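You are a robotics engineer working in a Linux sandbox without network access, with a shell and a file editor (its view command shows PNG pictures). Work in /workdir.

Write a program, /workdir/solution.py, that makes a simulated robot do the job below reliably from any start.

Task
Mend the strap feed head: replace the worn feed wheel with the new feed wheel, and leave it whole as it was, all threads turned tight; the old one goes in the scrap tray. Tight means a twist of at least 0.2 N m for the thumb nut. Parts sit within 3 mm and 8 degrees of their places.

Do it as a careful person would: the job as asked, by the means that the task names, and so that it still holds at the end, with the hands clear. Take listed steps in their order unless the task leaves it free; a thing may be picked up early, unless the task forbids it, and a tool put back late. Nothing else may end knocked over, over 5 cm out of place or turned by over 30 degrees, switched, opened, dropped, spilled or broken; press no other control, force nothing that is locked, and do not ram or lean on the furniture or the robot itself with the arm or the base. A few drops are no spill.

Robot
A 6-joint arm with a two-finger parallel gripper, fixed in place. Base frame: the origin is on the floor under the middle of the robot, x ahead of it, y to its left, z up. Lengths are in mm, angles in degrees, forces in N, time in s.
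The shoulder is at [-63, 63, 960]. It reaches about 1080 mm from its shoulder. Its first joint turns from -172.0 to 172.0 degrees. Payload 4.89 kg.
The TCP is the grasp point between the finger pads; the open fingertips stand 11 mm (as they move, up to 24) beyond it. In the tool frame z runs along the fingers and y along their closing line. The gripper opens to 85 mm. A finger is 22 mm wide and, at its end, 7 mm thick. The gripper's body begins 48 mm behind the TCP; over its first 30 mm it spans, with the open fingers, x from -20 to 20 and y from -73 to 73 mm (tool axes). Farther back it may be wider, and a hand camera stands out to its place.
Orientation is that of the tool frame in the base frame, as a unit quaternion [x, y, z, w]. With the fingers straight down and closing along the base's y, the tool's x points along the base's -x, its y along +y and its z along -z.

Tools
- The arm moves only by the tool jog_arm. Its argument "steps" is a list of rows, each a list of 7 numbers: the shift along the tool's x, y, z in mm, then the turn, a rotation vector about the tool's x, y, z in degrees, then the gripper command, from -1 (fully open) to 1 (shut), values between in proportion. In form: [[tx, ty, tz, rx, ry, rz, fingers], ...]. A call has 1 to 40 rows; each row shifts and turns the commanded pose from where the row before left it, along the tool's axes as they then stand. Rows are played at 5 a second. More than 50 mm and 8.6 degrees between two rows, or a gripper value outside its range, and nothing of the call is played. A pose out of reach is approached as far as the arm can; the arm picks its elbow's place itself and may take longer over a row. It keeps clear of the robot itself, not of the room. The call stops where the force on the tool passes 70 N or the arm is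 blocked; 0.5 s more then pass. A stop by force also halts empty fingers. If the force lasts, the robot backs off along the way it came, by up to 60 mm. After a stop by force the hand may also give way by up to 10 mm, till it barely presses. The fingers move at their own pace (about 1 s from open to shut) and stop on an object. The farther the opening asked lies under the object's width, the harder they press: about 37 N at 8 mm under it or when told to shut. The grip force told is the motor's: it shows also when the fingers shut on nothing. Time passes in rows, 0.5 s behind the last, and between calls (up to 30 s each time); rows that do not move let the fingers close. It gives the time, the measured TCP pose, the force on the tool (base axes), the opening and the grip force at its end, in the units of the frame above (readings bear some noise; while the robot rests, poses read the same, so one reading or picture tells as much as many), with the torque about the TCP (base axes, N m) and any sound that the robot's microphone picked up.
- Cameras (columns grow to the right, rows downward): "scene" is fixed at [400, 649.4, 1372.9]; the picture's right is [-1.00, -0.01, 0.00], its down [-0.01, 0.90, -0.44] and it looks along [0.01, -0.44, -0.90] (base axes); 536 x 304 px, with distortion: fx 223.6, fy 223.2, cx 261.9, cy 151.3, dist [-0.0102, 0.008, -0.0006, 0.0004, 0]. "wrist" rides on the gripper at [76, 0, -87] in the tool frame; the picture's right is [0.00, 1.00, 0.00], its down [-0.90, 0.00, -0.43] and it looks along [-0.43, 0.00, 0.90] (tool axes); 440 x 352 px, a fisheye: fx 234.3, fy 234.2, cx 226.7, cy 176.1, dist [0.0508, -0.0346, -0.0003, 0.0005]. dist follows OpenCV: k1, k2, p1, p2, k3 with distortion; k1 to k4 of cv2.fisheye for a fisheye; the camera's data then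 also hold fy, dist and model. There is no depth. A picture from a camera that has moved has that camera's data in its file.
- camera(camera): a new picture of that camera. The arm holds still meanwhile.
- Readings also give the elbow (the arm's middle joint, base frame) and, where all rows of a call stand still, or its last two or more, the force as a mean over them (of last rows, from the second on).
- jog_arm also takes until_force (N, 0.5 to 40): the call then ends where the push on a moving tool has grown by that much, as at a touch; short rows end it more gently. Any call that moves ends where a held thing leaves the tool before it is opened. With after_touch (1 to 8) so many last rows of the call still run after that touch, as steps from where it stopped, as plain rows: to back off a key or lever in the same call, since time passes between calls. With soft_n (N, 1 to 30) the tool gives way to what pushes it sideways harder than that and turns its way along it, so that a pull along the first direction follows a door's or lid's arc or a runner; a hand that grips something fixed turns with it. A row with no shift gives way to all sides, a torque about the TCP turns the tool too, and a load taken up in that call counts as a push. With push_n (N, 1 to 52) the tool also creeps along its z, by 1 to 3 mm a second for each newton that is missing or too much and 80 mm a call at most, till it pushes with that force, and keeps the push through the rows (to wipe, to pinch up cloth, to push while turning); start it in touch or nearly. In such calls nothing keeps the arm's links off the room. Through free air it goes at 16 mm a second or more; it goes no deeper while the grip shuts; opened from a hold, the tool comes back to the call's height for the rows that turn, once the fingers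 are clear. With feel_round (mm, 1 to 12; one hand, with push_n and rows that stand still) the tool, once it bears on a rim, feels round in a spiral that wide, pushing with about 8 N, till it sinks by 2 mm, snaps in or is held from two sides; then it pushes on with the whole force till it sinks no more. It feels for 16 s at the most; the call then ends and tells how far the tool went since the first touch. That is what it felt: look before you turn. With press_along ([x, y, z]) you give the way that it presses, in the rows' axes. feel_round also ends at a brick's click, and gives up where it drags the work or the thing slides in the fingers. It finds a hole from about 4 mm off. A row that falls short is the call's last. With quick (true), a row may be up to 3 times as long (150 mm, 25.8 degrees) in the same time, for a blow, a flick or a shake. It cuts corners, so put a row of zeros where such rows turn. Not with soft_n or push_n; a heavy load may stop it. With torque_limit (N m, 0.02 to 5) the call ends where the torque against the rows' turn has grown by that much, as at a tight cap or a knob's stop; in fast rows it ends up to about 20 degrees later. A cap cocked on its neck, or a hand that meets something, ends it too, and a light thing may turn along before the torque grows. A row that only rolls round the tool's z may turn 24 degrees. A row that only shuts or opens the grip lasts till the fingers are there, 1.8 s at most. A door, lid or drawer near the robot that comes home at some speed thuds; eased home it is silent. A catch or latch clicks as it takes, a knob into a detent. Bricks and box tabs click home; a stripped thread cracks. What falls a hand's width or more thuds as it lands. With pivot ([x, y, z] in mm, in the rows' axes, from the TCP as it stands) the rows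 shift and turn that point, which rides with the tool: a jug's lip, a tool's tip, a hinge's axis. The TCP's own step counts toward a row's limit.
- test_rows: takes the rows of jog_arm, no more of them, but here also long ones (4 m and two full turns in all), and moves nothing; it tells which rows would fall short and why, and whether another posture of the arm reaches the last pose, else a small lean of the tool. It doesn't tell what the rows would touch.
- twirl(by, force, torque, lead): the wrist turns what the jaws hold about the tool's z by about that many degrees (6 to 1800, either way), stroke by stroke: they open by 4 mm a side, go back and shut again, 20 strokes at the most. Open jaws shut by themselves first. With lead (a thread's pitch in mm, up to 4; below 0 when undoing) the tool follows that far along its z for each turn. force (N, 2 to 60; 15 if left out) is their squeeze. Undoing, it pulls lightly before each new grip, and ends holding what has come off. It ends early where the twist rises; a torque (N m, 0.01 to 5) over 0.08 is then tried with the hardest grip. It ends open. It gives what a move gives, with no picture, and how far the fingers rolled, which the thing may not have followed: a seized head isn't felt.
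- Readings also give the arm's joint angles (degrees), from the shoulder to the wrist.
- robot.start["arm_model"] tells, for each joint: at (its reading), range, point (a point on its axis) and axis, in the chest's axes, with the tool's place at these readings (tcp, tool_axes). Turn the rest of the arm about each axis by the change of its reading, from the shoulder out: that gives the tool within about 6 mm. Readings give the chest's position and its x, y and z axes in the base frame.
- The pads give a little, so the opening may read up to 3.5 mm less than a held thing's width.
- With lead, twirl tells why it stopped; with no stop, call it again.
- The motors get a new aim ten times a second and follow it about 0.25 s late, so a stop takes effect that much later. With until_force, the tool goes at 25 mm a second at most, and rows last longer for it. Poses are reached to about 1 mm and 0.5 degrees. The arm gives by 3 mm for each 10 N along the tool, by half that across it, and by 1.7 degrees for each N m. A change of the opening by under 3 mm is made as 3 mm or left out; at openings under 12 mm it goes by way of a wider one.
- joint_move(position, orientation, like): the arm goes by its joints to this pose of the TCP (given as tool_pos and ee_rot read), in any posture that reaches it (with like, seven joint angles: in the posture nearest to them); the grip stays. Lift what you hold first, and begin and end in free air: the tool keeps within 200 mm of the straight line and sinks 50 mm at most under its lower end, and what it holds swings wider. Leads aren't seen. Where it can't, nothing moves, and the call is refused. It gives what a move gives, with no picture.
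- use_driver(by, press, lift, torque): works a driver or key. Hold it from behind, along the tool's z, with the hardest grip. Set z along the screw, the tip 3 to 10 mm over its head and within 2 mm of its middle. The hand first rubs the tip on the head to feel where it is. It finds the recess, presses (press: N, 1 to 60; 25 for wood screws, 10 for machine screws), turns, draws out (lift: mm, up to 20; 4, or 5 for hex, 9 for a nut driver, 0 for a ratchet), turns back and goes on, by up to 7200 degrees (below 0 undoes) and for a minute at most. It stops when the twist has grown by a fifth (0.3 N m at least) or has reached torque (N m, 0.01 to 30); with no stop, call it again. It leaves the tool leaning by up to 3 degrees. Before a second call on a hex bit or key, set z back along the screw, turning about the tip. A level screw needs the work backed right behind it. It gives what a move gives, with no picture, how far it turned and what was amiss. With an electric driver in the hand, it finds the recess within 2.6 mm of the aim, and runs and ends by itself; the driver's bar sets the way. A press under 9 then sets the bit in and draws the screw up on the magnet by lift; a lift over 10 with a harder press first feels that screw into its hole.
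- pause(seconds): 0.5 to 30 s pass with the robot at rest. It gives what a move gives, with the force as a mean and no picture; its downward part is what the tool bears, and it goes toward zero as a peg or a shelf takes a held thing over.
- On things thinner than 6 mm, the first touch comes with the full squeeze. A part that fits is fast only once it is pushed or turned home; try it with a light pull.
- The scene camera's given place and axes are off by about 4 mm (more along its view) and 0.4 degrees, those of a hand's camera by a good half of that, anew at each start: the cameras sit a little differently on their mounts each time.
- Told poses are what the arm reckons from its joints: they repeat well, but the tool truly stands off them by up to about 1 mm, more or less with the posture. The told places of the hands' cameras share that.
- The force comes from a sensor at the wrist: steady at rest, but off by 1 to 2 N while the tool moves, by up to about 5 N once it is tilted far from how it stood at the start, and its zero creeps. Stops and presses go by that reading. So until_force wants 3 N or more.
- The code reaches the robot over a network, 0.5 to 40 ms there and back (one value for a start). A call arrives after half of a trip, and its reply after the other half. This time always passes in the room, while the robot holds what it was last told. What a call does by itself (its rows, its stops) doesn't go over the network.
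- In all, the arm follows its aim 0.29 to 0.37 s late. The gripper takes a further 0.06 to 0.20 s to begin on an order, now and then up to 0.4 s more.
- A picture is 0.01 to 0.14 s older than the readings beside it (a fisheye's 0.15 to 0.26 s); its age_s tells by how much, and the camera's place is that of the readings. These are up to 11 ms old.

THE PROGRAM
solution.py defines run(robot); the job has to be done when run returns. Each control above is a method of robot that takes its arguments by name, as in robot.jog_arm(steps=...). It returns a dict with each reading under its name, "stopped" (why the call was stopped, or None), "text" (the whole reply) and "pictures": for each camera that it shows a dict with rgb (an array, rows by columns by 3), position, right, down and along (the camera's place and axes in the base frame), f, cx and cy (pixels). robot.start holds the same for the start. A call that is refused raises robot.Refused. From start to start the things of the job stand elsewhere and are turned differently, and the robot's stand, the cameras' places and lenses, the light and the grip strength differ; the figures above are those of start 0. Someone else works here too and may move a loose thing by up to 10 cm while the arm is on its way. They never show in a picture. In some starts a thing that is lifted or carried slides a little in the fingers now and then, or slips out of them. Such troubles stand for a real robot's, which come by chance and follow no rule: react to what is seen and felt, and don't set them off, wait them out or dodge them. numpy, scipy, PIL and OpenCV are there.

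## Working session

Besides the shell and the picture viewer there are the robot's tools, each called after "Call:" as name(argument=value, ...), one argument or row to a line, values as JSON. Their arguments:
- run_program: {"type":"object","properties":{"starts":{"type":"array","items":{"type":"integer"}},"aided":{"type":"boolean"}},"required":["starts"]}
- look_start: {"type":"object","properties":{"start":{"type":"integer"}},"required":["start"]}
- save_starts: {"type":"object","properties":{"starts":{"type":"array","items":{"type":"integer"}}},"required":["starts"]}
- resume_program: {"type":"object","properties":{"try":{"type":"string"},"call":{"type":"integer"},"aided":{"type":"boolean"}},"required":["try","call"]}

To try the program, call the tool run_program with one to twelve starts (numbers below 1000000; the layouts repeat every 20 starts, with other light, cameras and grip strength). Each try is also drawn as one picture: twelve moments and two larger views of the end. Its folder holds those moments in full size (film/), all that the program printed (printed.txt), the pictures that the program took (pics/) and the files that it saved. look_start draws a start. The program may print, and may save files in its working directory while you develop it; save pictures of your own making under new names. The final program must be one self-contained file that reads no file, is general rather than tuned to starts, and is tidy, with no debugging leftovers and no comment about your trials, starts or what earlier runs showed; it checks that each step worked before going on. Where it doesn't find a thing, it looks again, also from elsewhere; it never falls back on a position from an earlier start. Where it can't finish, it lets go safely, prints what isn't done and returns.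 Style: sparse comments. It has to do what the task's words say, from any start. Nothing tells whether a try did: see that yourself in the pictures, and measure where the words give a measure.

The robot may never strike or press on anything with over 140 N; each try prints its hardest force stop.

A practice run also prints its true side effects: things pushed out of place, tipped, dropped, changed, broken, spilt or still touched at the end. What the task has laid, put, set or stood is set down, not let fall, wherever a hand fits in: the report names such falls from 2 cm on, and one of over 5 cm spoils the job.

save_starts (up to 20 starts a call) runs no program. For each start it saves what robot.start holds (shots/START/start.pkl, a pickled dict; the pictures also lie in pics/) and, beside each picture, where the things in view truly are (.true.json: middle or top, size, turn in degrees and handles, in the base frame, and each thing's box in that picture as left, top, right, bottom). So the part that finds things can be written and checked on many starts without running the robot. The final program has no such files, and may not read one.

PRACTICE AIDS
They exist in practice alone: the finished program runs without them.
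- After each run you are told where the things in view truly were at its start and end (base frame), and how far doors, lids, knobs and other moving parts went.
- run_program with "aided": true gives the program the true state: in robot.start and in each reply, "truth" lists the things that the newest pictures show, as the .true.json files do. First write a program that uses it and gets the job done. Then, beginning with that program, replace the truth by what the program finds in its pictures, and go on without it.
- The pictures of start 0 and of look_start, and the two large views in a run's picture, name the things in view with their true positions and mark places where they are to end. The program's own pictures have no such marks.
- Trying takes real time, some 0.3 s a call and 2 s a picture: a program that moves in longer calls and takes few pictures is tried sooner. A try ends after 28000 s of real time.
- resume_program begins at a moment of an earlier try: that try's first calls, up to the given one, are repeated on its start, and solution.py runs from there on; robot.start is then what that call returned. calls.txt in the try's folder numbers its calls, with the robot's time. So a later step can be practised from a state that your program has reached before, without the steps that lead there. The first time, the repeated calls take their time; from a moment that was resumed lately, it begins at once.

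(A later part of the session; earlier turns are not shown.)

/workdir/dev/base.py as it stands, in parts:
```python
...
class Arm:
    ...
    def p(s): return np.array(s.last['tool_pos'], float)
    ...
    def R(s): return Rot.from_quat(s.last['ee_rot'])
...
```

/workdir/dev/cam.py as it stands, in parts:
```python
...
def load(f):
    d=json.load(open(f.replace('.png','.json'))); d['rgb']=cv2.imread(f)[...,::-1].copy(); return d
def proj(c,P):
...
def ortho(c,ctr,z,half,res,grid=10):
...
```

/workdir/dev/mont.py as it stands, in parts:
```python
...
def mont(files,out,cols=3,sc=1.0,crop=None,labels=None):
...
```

View /workdir/dev/a.png

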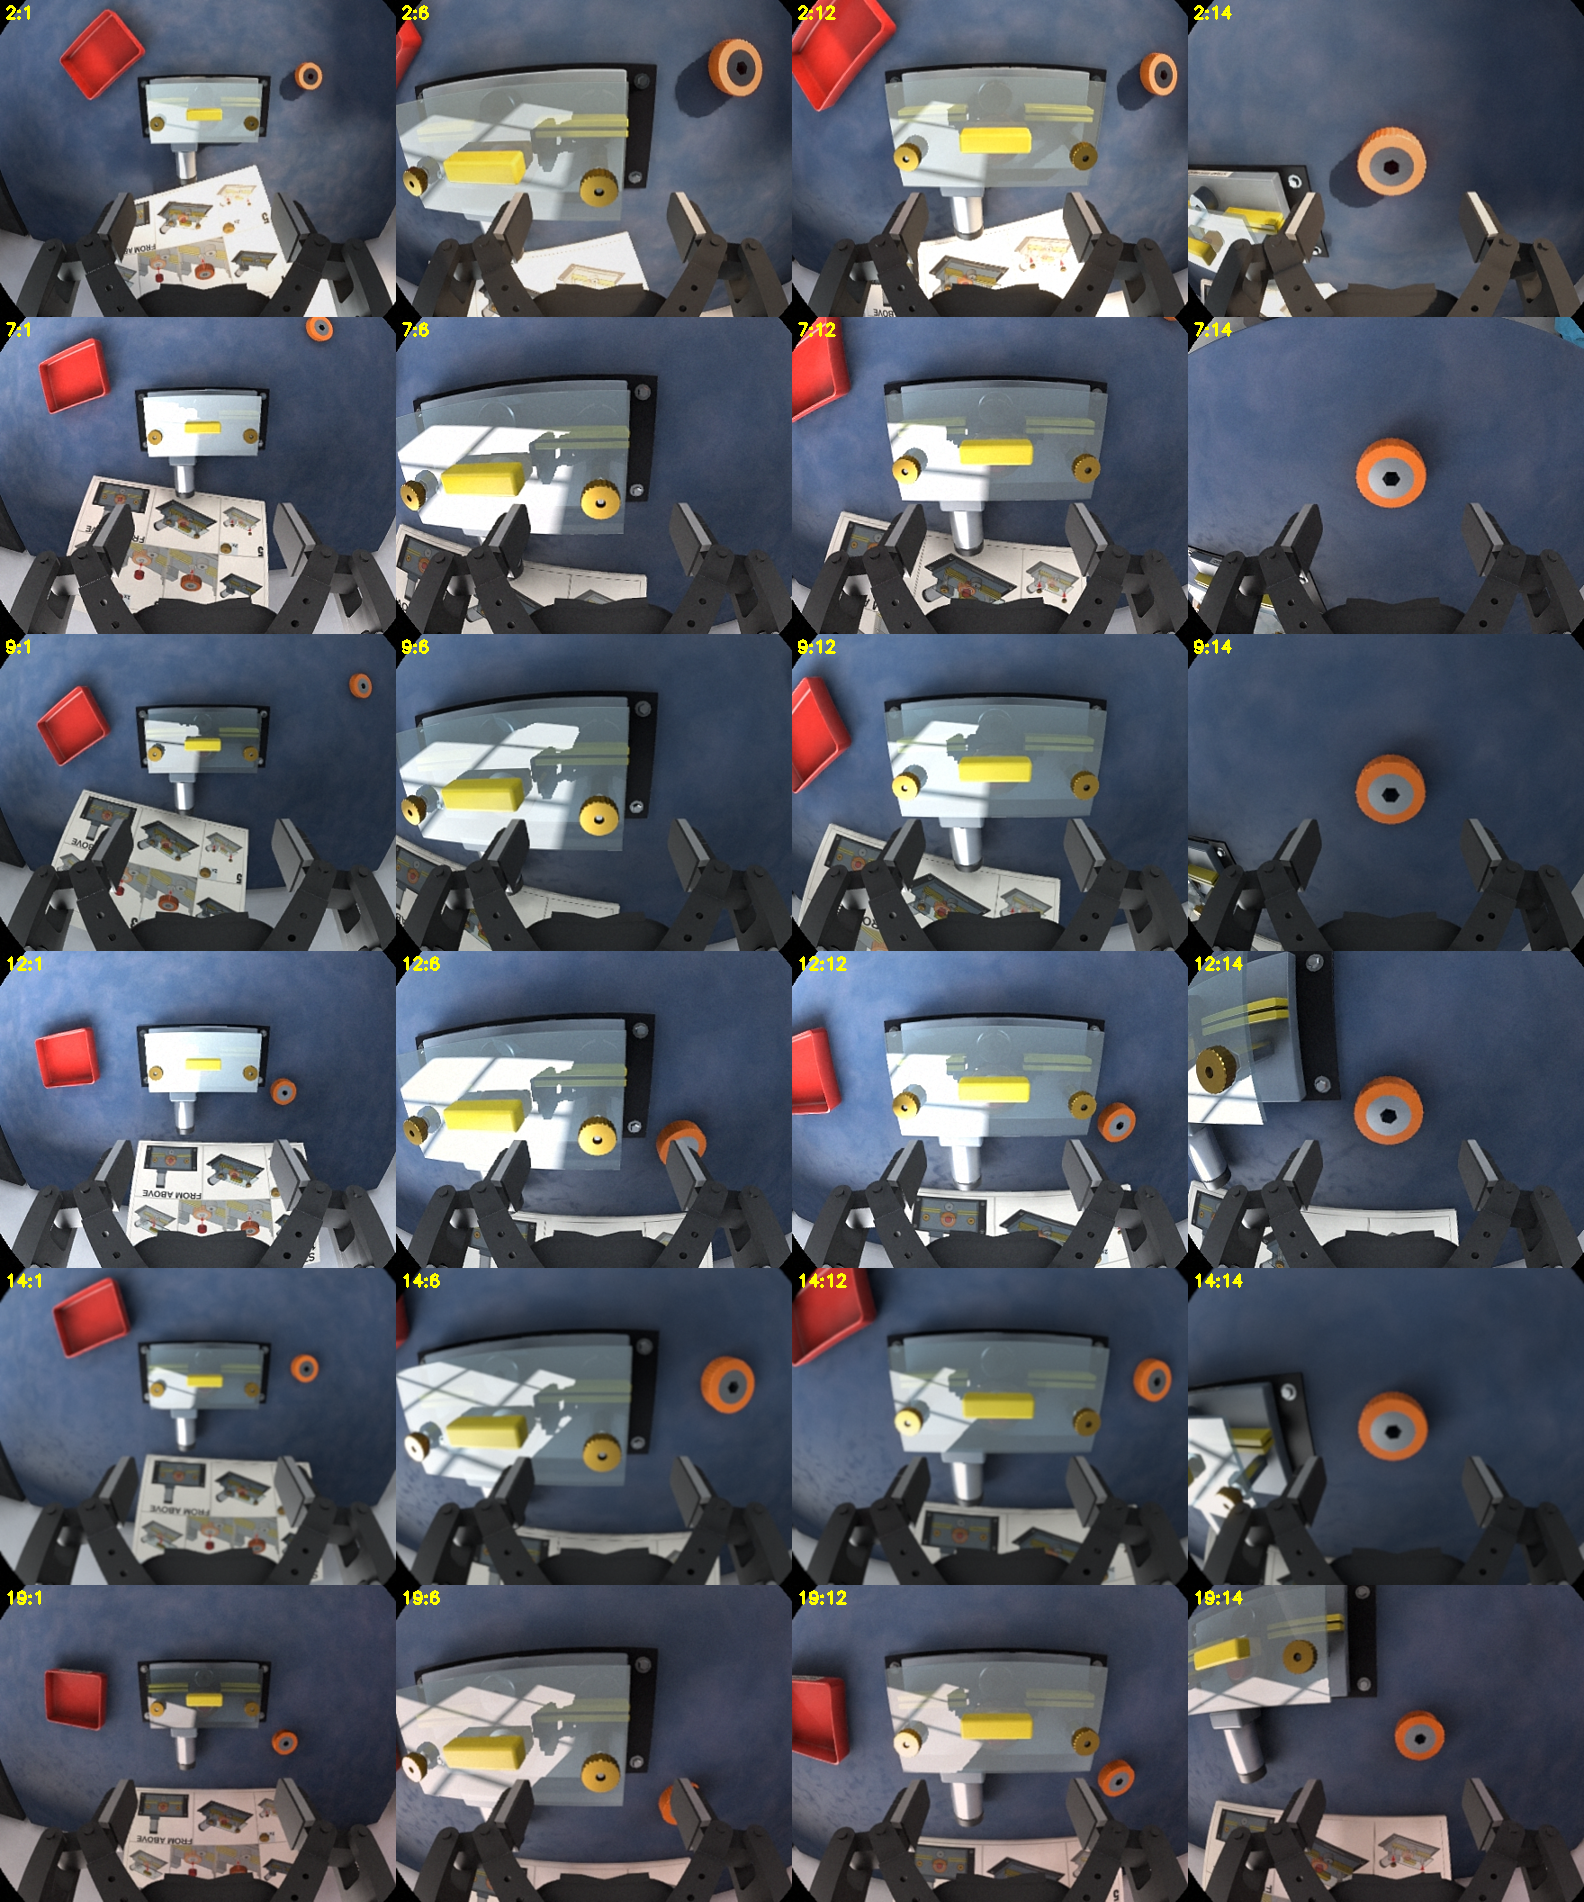

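View /workdir/dev/b.png

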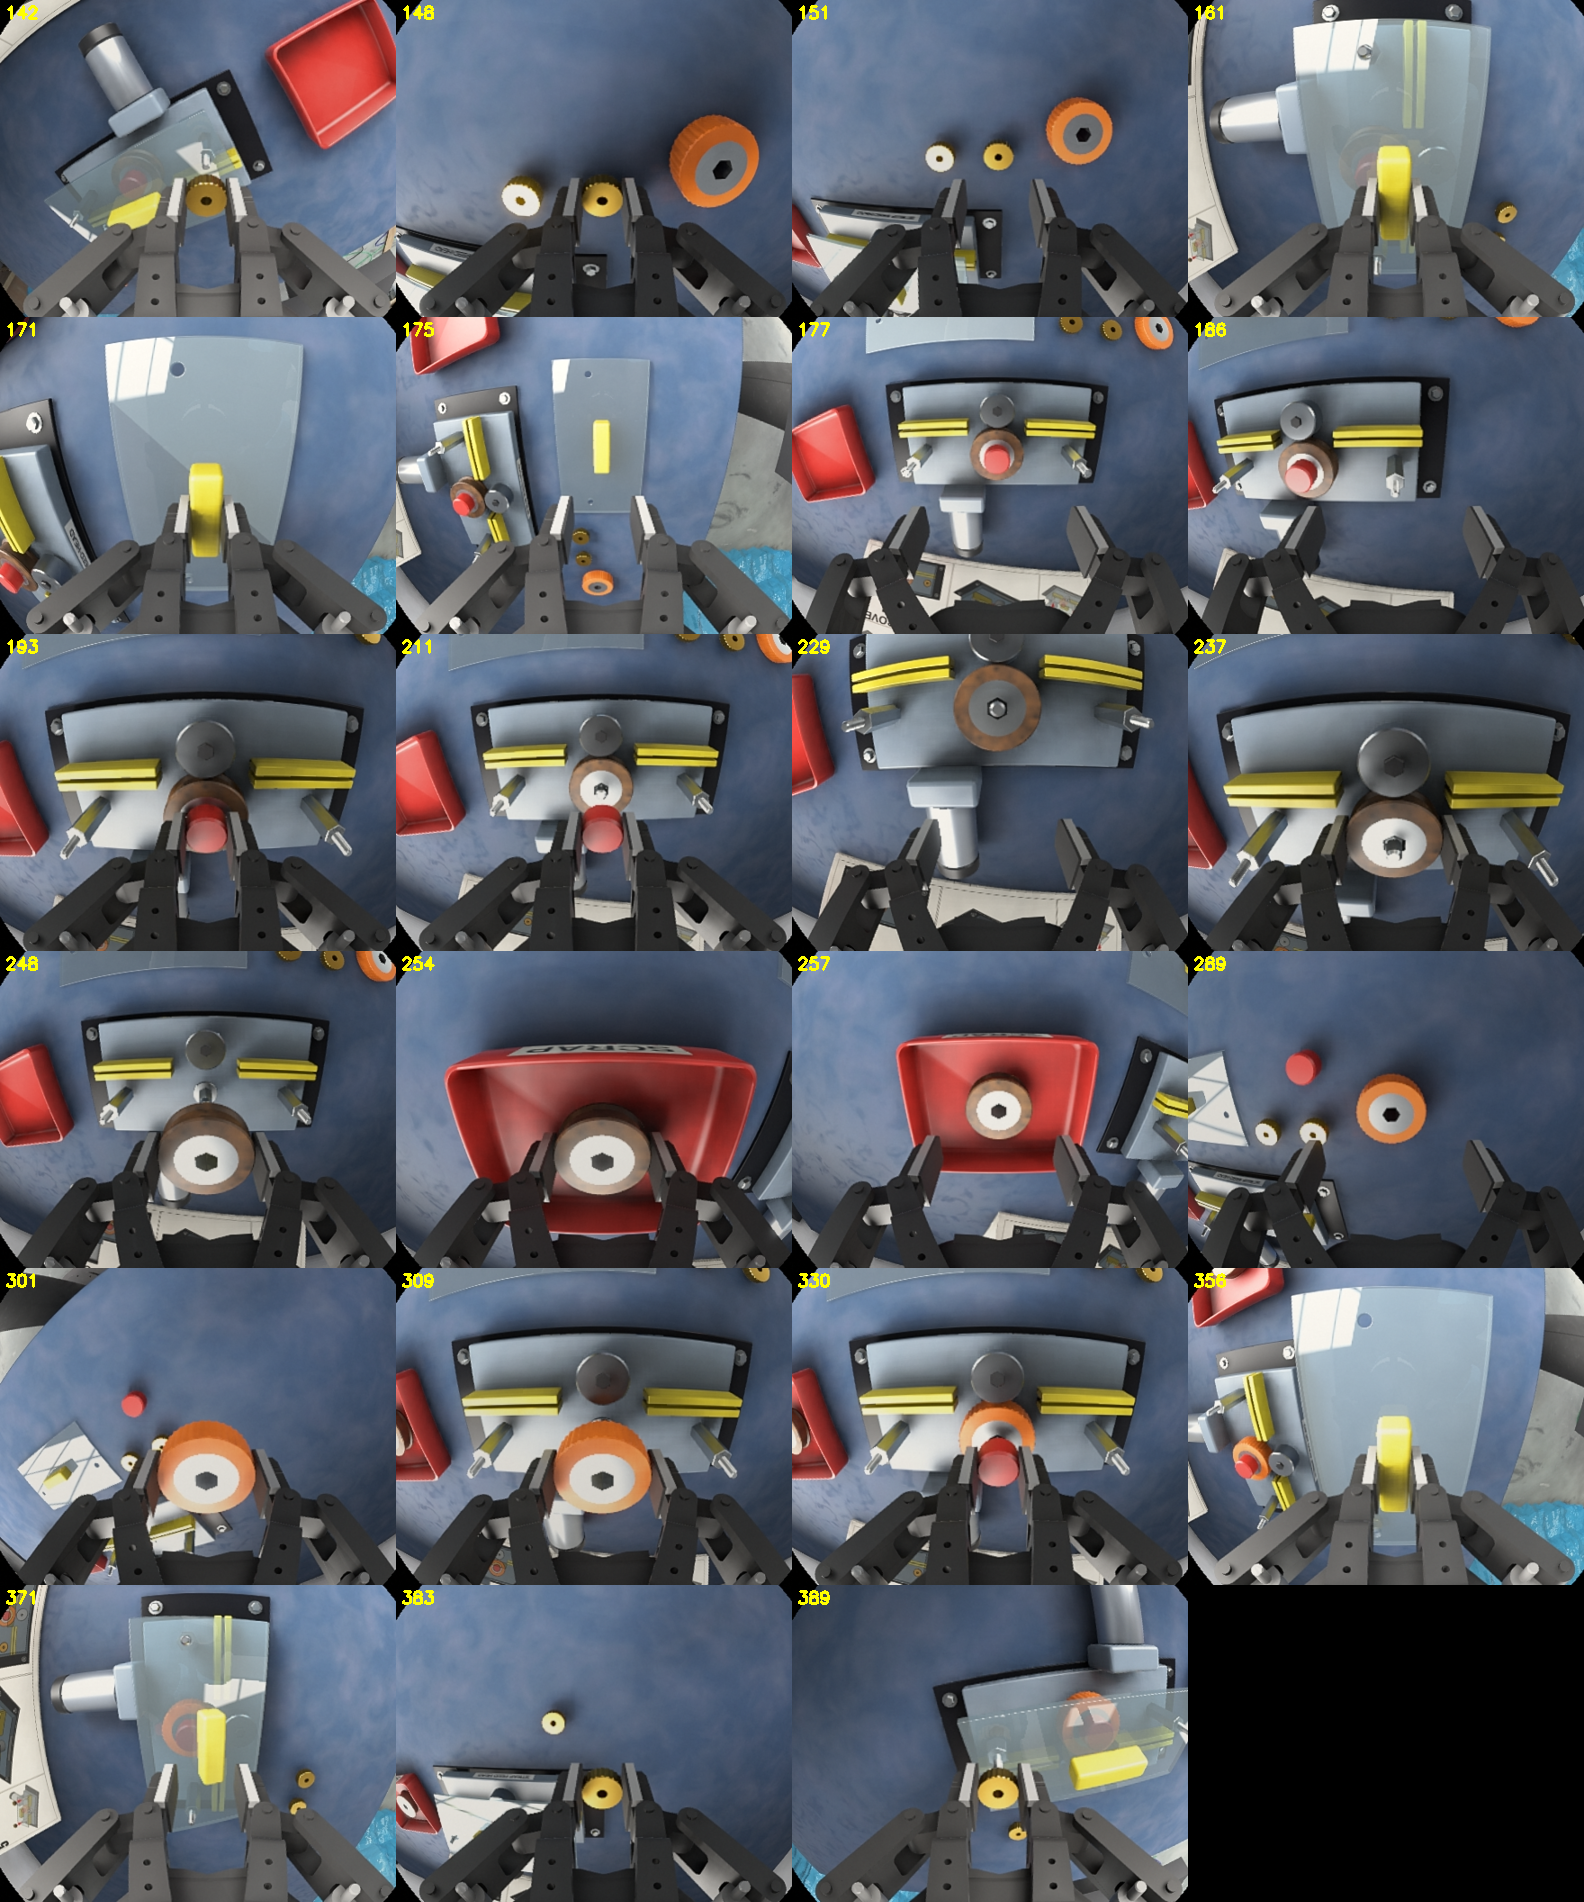

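```bash
cd /workdir; python3 - <<'E'
import pickle,json,numpy as np
np.set_printoptions(suppress=True,linewidth=200,precision=1)
for s in (0,19):
    d=pickle.load(open(f'shots/{s}/start.pkl','rb'))
    print(list(d.keys()))
    print(d['arm_model'] if s==0 else d['arm_model'].get('tcp'))
    print(d['chest position'],d['chest axes'])
print('start  tcp  | head xy yaw az r | wheel u v r | tray u v r yaw')
for s in range(20):
    d=pickle.load(open(f'shots/{s}/start.pkl','rb'))
    T={}
    for c in ('scene','wrist'):
        import glob
        for f in glob.glob(f'shots/{s}/pics/*{c}.true.json'):
            for t in json.load(open(f))['things']: T[t['name']]=t
    w=T['worn feed wheel']; c=np.array(w['centre'][:2]); h=np.radians(w['yaw']+90); M=np.array([[-np.sin(h),np.cos(h)],[np.cos(h),np.sin(h)]])
    sh=np.array([-63,63])
    f=lambda p:(M@(np.array(p[:2])-c),round(np.linalg.norm(np.array(p[:2])-sh)))
    print(s,np.array(d['tool_pos']),round(d['joint angles'][-1]),'|',c,w['yaw']+90,T['guard']['yaw']+90,round(np.degrees(np.arctan2(*(c-sh)[::-1]))),round(np.linalg.norm(c-sh)),'|',f(T['feed wheel']['centre']) if 'feed wheel' in T else None,'|',f(T['scrap tray']['top']) if 'scrap tray' in T else None)
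E
grep -h "out of reach" runs/013_start19/printed.txt | head -3; cat dev/e10.py
```

```text
['stopped', 'text', 'time_s', 'tool_pos', 'ee_rot', 'ft_force', 'moment', 'finger_gap', 'grasp_force', 'joint angles', 'elbow', 'chest position', 'chest axes', 'pictures', 'arm_model']
{'at': [62.78, -4.91, 0.0, 106.27, 101.32, 90.0, 62.82], 'range': [[-170.0, 170.0], [-95.0, 112.0], [0.0, 0.0], [2.0, 164.0], [-66.0, 273.0], [-170.0, 170.0], [-175.0, 175.0]], 'point': [[60.0, 0.0, 0.0], [-62.7, 63.1, 0.0], [-62.7, 63.1, 0.0], [37.1, -29.1, 423.4], [213.0, 312.6, 346.2], [100.0, 370.7, 346.2], [145.7, 459.6, 246.1]], 'axis': [[0.0, 0.0, 1.0], [-0.8892, 0.4575, 0.0], [0.0, 0.0, 0.0], [-0.8892, 0.4575, 0.0], [0.8892, -0.4575, 0.0], [-0.4575, -0.8892, 0.0008], [-0.0003, -0.0008, -1.0]], 'slides': [False, False, False, False, False, False, False], 'tcp': [145.7, 459.4, 104.1], 'tool_axes': [[-1.0, 0.0008, 0.0003], [0.0008, 1.0, -0.0008], [-0.0003, -0.0008, -1.0]]}
[0.0, 0.2, 960.1] [[1.0, 0.0, 0.0], [0.0, 1.0, 0.0], [0.0, 0.0, 1.0]]
['stopped', 'text', 'time_s', 'tool_pos', 'ee_rot', 'ft_force', 'moment', 'finger_gap', 'grasp_force', 'joint angles', 'elbow', 'chest position', 'chest axes', 'pictures', 'arm_model']
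[499.6, -224.0, 55.3]
[0.0, 0.1, 960.0] [[1.0, 0.0004, 0.0], [-0.0004, 1.0, 0.0], [0.0, 0.0, 1.0]]
start  tcp  | head xy yaw az r | wheel u v r | tray u v r yaw
0 [ 145.7  459.8 1064.1] 63 | [629. 350.] 0.0 0.0 23 749 | (array([264.,   7.]), 890) | (array([-232., -131.]), 564)
     ['out of reach, approached as far as the arm can: row 1 (row 1: joint 3 at its end (1 is at the shoulder); short by 28.0 mm and 0.0 degrees)']
     ['out of reach, approached as far as the arm can: row 1 (row 1: joint 3 at its end (1 is at the shoulder); short by 23.0 mm and 0.0 degrees)']
     ['out of reach, approached as far as the arm can: row 1 (row 1: joint 3 at its end (1 is at the shoulder); short by 19.0 mm and 0.0 degrees)']
import pickle
def run(robot):
    a = Arm(robot)
    T={t['name']:t for t in robot.start['truth']}
    w=T['worn feed wheel']; c=np.array(w['centre'][:2]); h=(w['yaw']+90+180)%360-180
    V=np.array([math.cos(math.radians(h)),math.sin(math.radians(h))]); U=np.array([-V[1],V[0]])
    def at(v,u,z,y,c=c):
        p=[*(c+v*V+u*U),z]
        while abs((h+y-yawof(a)+180)%360-180)>100: a.go(a.p,down(yawof(a)+90*np.sign(y-at.y))); at.y+=90*np.sign(y-at.y)
        a.go(p,down(h+y)); at.y=y; still(a,1); a.show('view %s'%[v,u,z,y]); a.pic()
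    at.y=0
    a.go([*a.p[:2],1080]); a.go([*(c-20*V),1080],down(h))
    at(-20,0,1080,0); at(-170,0,1080,0)
    at(30,0,900,0); at(0,0,900,-90)
    at(0,82,850,-90); at(0,82,850,0); at(0,82,850,90);  at(0,0,900,90); at(0,-82,850,90); at(0,-82,850,0); at(0,-82,850,-90); at(0,0,900,0)
    f=np.array(T['feed wheel']['centre'][:2])
    at(0,0,900,0,f); at(0,0,820,0,f)
    for i in range(6):
        a.go([*f,820]); a.show('corr')
    for i in range(8):
        a.jog([[0.3,0,0,0,0,0,-1]]); a.show('small')Traceback (most recent call last):
  File "<stdin>", line 19, in <module>
KeyError: 'top'
```

```bash
cd /workdir; python3 - <<'E'
import pickle,json,glob,numpy as np
np.set_printoptions(suppress=True,linewidth=200,precision=0)
for s in range(20):
    d=pickle.load(open(f'shots/{s}/start.pkl','rb'))
    T={}
    for f in glob.glob(f'shots/{s}/pics/*.true.json'):
        for t in json.load(open(f))['things']: T[t['name']]=t
    w=T['worn feed wheel']; c=np.array(w['centre'][:2]); h=np.radians(w['yaw']+90); M=np.array([[-np.sin(h),np.cos(h)],[np.cos(h),np.sin(h)]])
    sh=np.array([-63,63])
    def f(n):
        if n not in T: return None
        p=T[n].get('centre') or T[n].get('top')
        return f"{M@(np.array(p[:2])-c)} r{np.linalg.norm(np.array(p[:2])):.0f}"
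    print(s,np.array(d['tool_pos']),round(d['joint angles'][0]),round(d['joint angles'][-1]),'|',c,w['yaw']+90,T['guard']['yaw']+90,round(np.degrees(np.arctan2(*c[::-1]))),round(np.linalg.norm(c)),'|',f('feed wheel'),'|',f('scrap tray'))
m=d['arm_model']; print(m['at']); print(np.array(m['point']))
E
grep -n "view\|corr" runs/013_start19/printed.txt | cut -c1-120 | sed -n 1,18p
```

```text
0 [ 146.  460. 1064.] 63 63 | [629. 350.] 0.0 0.0 29 720 | [264.   7.] r884 | [-232. -131.] r512
1 [ 400.  245. 1015.] 17 17 | [629. 350.] 0.0 0.0 29 720 | [304. -11.] r900 | [-269.  -59.] r576
2 [ 138. -463. 1017.] -97 -97 | [ 657. -374.] -45.0 -45.0 -30 756 | [216. -87.] r765 | [-206. -134.] r595
3 [ 586.   92. 1096.] -5 -5 | [629. 150.] 0.0 0.0 13 647 | [ 201. -171.] r577 | [-255.    7.] r645
4 [ 350.  459. 1051.] 43 43 | [629. 150.] 0.0 0.0 13 647 | [309.  89.] r852 | [-241.  -90.] r547
5 [ 300. -480. 1115.] -78 -78 | [ 622. -338.] -45.0 -45.0 -29 708 | [202.  69.] r849 | [-302.  -29.] r658
6 [ 458. -256. 1050.] -49 -49 | [ 692. -409.] -45.0 -45.0 -31 804 | [307. -59.] r880 | [-251.  -97.] r684
7 [ 560. -261. 1060.] -41 -41 | [ 657. -374.] -45.0 -45.0 -30 756 | [ 240. -223.] r671 | [-267. -126.] r607
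8 [ 558.   54. 1022.] -9 -9 | [629. 300.] 0.0 0.0 25 697 | [  65. -205.] r559 | [-310.  -41.] r588
9 [ 471. -338. 1059.] -54 -54 | [ 300. -629.] -90.0 270.0 -65 697 | [ 353. -157.] r806 | [-284.  -54.] r575
10 [ 433.  301. 1020.] 23 23 | [629. 250.] 0.0 0.0 22 677 | [265.  18.] r827 | [-284.   80.] r710
11 [ -12. -560. 1017.] -111 -111 | [ 350. -629.] 270.0 270.0 -61 720 | [342. 120.] r1020 | [-289.   42.] r674
12 [ 624.  -96. 1017.] -23 -23 | [629. 250.] 0.0 0.0 22 677 | [177.  59.] r810 | [-306.  -27.] r605
13 [ 436. -471. 1104.] -64 -64 | [ 622. -409.] -45.0 -45.0 -33 744 | [200.  39.] r844 | [-279.   13.] r753
14 [ 476. -258. 1094.] -48 -48 | [ 657. -374.] -45.0 -45.0 -30 756 | [212. -34.] r808 | [-232. -140.] r590
15 [ 487. -169. 1053.] -38 -38 | [629. 250.] 0.0 0.0 22 677 | [191.  -6.] r763 | [-275.    1.] r630
16 [ 521. -293. 1106.] -47 -47 | [629. 150.] 0.0 0.0 13 647 | [210. -81.] r656 | [-317.   13.] r663
17 [ 410.  449. 1022.] 38 38 | [629. 200.] 0.0 0.0 18 660 | [  42. -209.] r485 | [-234. -115.] r515
18 [ 544.  135. 1040.] 0 0 | [629. 300.] 0.0 0.0 25 697 | [ 163. -135.] r677 | [-305.  -63.] r566
19 [ 500. -224. 1015.] -43 -43 | [ 763. -338.] -45.0 -45.0 -24 835 | [183.  95.] r999 | [-287.  -16.] r763
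[-42.76, 0.55, 0.0, 108.47, 109.05, 90.02, -42.76]
[[  60.    0.    0.]
 [ 154.  101.    0.]
 [ 154.  101.    0.]
 [  68.    2.  425.]
 [ 340. -249.  297.]
 [ 426. -156.  297.]
 [ 500. -224.  197.]]
1:view [-20, 0, 1080, 0] t 4.7 p [748.2, -323.8, 1080.8] rpy [ -0.    0.1 -44.9] F [-0.2, 0.3, -0.1] M [-0.02, -0.03, -0
3:view [-170, 0, 1080, 0] t 6.9 p [643.0, -217.3, 1078.6] rpy [ -0.1  -0.4 -44.9] F [0.3, -0.4, 0.8] M [0.07, 0.03, -0.0
5:view [30, 0, 900, 0] t 9.6 p [783.9, -358.9, 899.9] rpy [  0.1  -0.1 -45. ] F [-0.3, 0.3, 0.0] M [-0.05, -0.03, -0.02]
7:view [0, 0, 900, -90] t 13.5 p [763.4, -338.0, 899.8] rpy [   0.     0.1 -135.2] F [0.1, 0.0, 0.3] M [0.01, 0.02, -0.0
9:view [0, 82, 850, -90] t 15.6 p [820.2, -279.8, 850.3] rpy [  -0.1    0.  -134.7] F [-0.2, -0.2, 0.0] M [0.02, -0.04, 
11:view [0, 82, 850, 0] t 19.5 p [822.2, -280.2, 850.3] rpy [  0.1   0.  -45.1] F [-0.2, -0.1, -0.2] M [0.01, -0.03, 0.0
13:view [0, 82, 850, 90] t 23.4 p [820.2, -280.4, 850.5] rpy [ 0.   0.1 44.8] F [0.1, 0.3, 0.0] M [-0.02, 0.04, -0.01] g
15:view [0, 0, 900, 90] t 25.4 p [763.4, -337.5, 900.3] rpy [-0.1  0.  45.3] F [0.0, 0.6, -0.1] M [-0.08, 0.02, -0.02] g
17:view [0, -82, 850, 90] t 27.5 p [705.0, -396.5, 850.0] rpy [-0.1  0.1 44.8] F [0.2, 0.3, 0.3] M [-0.03, 0.05, -0.01] 
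19:view [0, -82, 850, 0] t 31.4 p [705.1, -396.7, 849.7] rpy [ -0.1   0.1 -44.9] F [0.4, 0.0, -0.4] M [0.02, 0.06, 0.0] 
21:view [0, -82, 850, -90] t 35.3 p [704.8, -395.4, 849.5] rpy [  -0.1    0.1 -135. ] F [-0.1, 0.0, 0.3] M [0.02, 0.0, -
23:view [0, 0, 900, 0] t 39.2 p [763.3, -337.8, 900.3] rpy [ -0.1  -0.1 -45.2] F [-0.2, -0.5, 0.5] M [0.08, -0.03, -0.02
25:view [0, 0, 900, 0] t 41.8 p [919.9, -287.1, 899.3] rpy [  0.3  -0.  -44.8] F [-0.5, 0.0, 0.5] M [0.02, -0.05, -0.03]
27:view [0, 0, 820, 0] t 43.5 p [924.4, -285.1, 887.9] rpy [  0.3  -0.1 -44.8] F [-0.4, 0.3, 0.7] M [-0.05, -0.04, -0.01
29:corr t 44.4 p [927.8, -283.2, 878.4] rpy [  0.4  -0.3 -44.8] F [-0.4, 0.0, 0.5] M [0.0, -0.05, 0.0] gap 85.3 0.1 j 18
31:corr t 45.2 p [931.6, -281.6, 868.7] rpy [  0.5  -0.5 -44.8] F [0.1, -0.1, 0.5] M [0.05, 0.03, -0.04] gap 85.3 0.1 j 
33:corr t 46.0 p [935.5, -280.1, 860.0] rpy [  0.5  -1.  -44.8] F [-0.1, -0.2, -0.1] M [0.02, -0.03, 0.02] gap 85.3 0.1 
35:corr t 46.9 p [939.1, -278.9, 849.4] rpy [  0.6  -1.1 -44.8] F [-0.4, 0.1, 0.2] M [-0.02, -0.05, 0.0] gap 85.3 0.1 j 
```

```bash
cd /workdir; cat > dev/data.py <<'E'
import json,glob,pickle,numpy as np,cv2
def truth0(s):
    T=[]
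    for f in glob.glob(f'/workdir/shots/{s%20}/pics/*.true.json'):
        for t in json.load(open(f))['things']:
            if not any(t['name']==o['name'] and t.get('centre')==o.get('centre') for o in T): T.append(t)
    return T
def head0(s):
    w=[t for t in truth0(s) if t['name']=='worn feed wheel'][0]
    return np.array(w['centre'][:2]),(w['yaw']+90+180)%360-180
def rot(h):
    h=np.radians(h); return np.array([[np.cos(h),-np.sin(h)],[np.sin(h),np.cos(h)]])
E
cat runs/013_start0/pics/023_wrist.json; echo; head -c 600 runs/013_start0/calls.txt; python3 - <<'E'
import sys; sys.path.insert(0,'dev')
from data import *; from cam import *
def stat(c,P):
    uv=proj(c,P).astype(np.float32)
    if uv[:,1].max()>200 or uv.min()<0 or uv[:,0].max()>439: return None
    px=cv2.remap(c['rgb'],uv[None,:,0],uv[None,:,1],cv2.INTER_LINEAR)
    m=np.median(px[0],0); hsv=cv2.cvtColor(np.float32(m/255)[None,None],cv2.COLOR_RGB2HSV)[0,0]
    return f"{(hsv[0]+60)%360-60:4.0f},{hsv[1]:.2f},{hsv[2]:.2f}"
a=np.linspace(0,6.28,30); ring=lambda p,r,z:np.c_[p[0]+r*np.cos(a),p[1]+r*np.sin(a),a*0+z]
for s in (0,2,7,9,12,13,14,19):
    T={t['name']:t for t in truth0(s)}; c0,h=head0(s); R=rot(h)
    fs=sorted(glob.glob(f'runs/013_start{s}/pics/*wrist.png'))
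    for k in (1,13):
        c=load(fs[k]); tr=T['scrap tray']; tr=tr.get('centre') or tr['top']
        print(s,k,'handle',stat(c,ring(c0+R@[-14,0],5,829)),'nut',stat(c,ring(c0+R@[0,82],8,825)),'wheel',stat(c,ring(T['feed wheel']['centre'],23,760)),'tray',stat(c,ring(tr,30,744)),'table',stat(c,ring(c0+R@[-160,0],30,740)),stat(c,ring(c0+R@[-100,200],30,740)))
E
```

```text
{"position": [553.6, 431.0, 936.2], "right": [0.0021, 1.0, 0.0002], "down": [0.9029, -0.002, 0.4299], "along": [0.4299, -0.0008, -0.9029], "f": 234.3, "cx": 226.7, "cy": 176.1, "fy": 234.2, "dist": [0.0508, -0.0346, -0.0003, 0.0005], "model": "fisheye", "age_s": 0.172}
1 1.5 s jog_arm
2 4.4 s jog_arm
3 5.3 s jog_arm
4 6.1 s jog_arm
5 6.1 s camera
6 7.5 s jog_arm
7 8.3 s jog_arm
8 8.4 s camera
9 10.2 s jog_arm
10 11.0 s jog_arm
11 11.0 s camera
12 14.0 s jog_arm
13 14.9 s jog_arm
14 14.9 s camera
15 16.1 s jog_arm
16 16.9 s jog_arm
17 16.9 s camera
18 20.0 s jog_arm
19 20.8 s jog_arm
20 20.8 s camera
21 23.8 s jog_arm
22 24.6 s jog_arm
23 24.6 s camera
24 26.0 s jog_arm
25 26.8 s jog_arm
26 26.8 s camera
27 28.0 s jog_arm
28 28.9 s jog_arm
29 28.9 s camera
30 31.9 s jog_arm
31 32.7 s jog_arm
32 32.7 s camera
33 35.8 s jog_arm
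34 36.6 s jog_arm
35 36.6 s camer0 1 handle   60,0.48,1.00 nut   44,0.61,0.66 wheel   24,0.65,0.97 tray    1,0.64,1.00 table  218,0.41,0.71  218,0.45,0.59
0 13 handle None nut    0,0.00,1.00 wheel   26,0.71,1.00 tray None table  218,0.39,0.72  218,0.44,0.58
2 1 handle   53,0.70,0.92 nut   43,0.64,0.36 wheel   28,0.50,0.82 tray    2,0.77,0.73 table  219,0.29,0.50  176,0.10,0.34
2 13 handle None nut None wheel   28,0.52,0.95 tray None table  217,0.30,0.53  218,0.20,0.44
7 1 handle   49,0.43,0.97 nut   37,0.44,0.51 wheel   28,0.55,0.68 tray    3,0.76,0.99 table  220,0.37,0.55  217,0.38,0.38
7 13 handle None nut None wheel   22,0.70,0.87 tray None table None None
9 1 handle   55,0.68,0.88 nut   43,0.52,0.40 wheel   24,0.60,0.57 tray    2,0.76,0.84 table  217,0.41,0.48  215,0.42,0.34
9 13 handle None nut None wheel   22,0.74,0.72 tray None table None None
12 1 handle   60,0.53,1.00 nut   40,0.45,0.54 wheel   27,0.59,0.54 tray    2,0.69,0.99 table  218,0.41,0.65  218,0.43,0.43
12 13 handle   60,0.58,1.00 nut   44,0.61,0.42 wheel   23,0.77,0.77 tray None table None None
13 1 handle   57,0.68,0.85 nut   47,0.58,0.40 wheel   21,0.64,0.56 tray    2,0.77,0.87 table  217,0.45,0.56  216,0.46,0.36
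13 13 handle   57,0.72,0.85 nut   46,0.63,0.38 wheel   23,0.78,0.59 tray None table None None
14 1 handle   54,0.70,0.87 nut   42,0.62,0.42 wheel   22,0.72,0.78 tray    2,0.73,0.75 table  218,0.39,0.47  216,0.41,0.36
14 13 handle   53,0.29,0.98 nut None wheel   22,0.77,0.82 tray None table  218,0.38,0.46  217,0.39,0.35
19 1 handle   49,0.73,0.83 nut   37,0.73,0.42 wheel   19,0.80,0.69 tray    2,0.75,0.68 table  225,0.31,0.40  224,0.33,0.31
19 13 handle   49,0.75,0.84 nut   39,0.73,0.44 wheel   20,0.85,0.73 tray None table None None
```

```bash
cd /workdir; python3 - <<'E'
import sys; sys.path.insert(0,'dev')
from data import *; from cam import *; from mont import mont
ims=[]
c=load(glob.glob('runs/007_start3/pics/142_wrist.png')[0])
def O(f,ctr,z,half,res=0.2):
    return ortho(load(f),ctr,z,(half,half),res,grid=5)
fs=sorted(glob.glob('runs/013_start0/pics/*wrist.png'))
ims.append(O(fs[5],(629,432),825,22,0.1)); ims.append(O(fs[4],(629,432),825,22,0.1)); ims.append(O(fs[14],(636,614),760,35,0.16)); ims.append(O(fs[3],(615,350),829,35,0.16))
f='runs/007_start3/pics/177_wrist.png'; ims.append(O(f,(629,150),799.5,35,0.16)); ims.append(O('runs/008_start3/pics/229_wrist.png',(629,150),783,35,0.16)); ims.append(O(f,(629,150),783,110,0.5));  ims.append(O(fs[1],(498,118),775,110,0.5))
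mont(ims,'dev/a.png',4,1)
E
```

```text
(no output)
```

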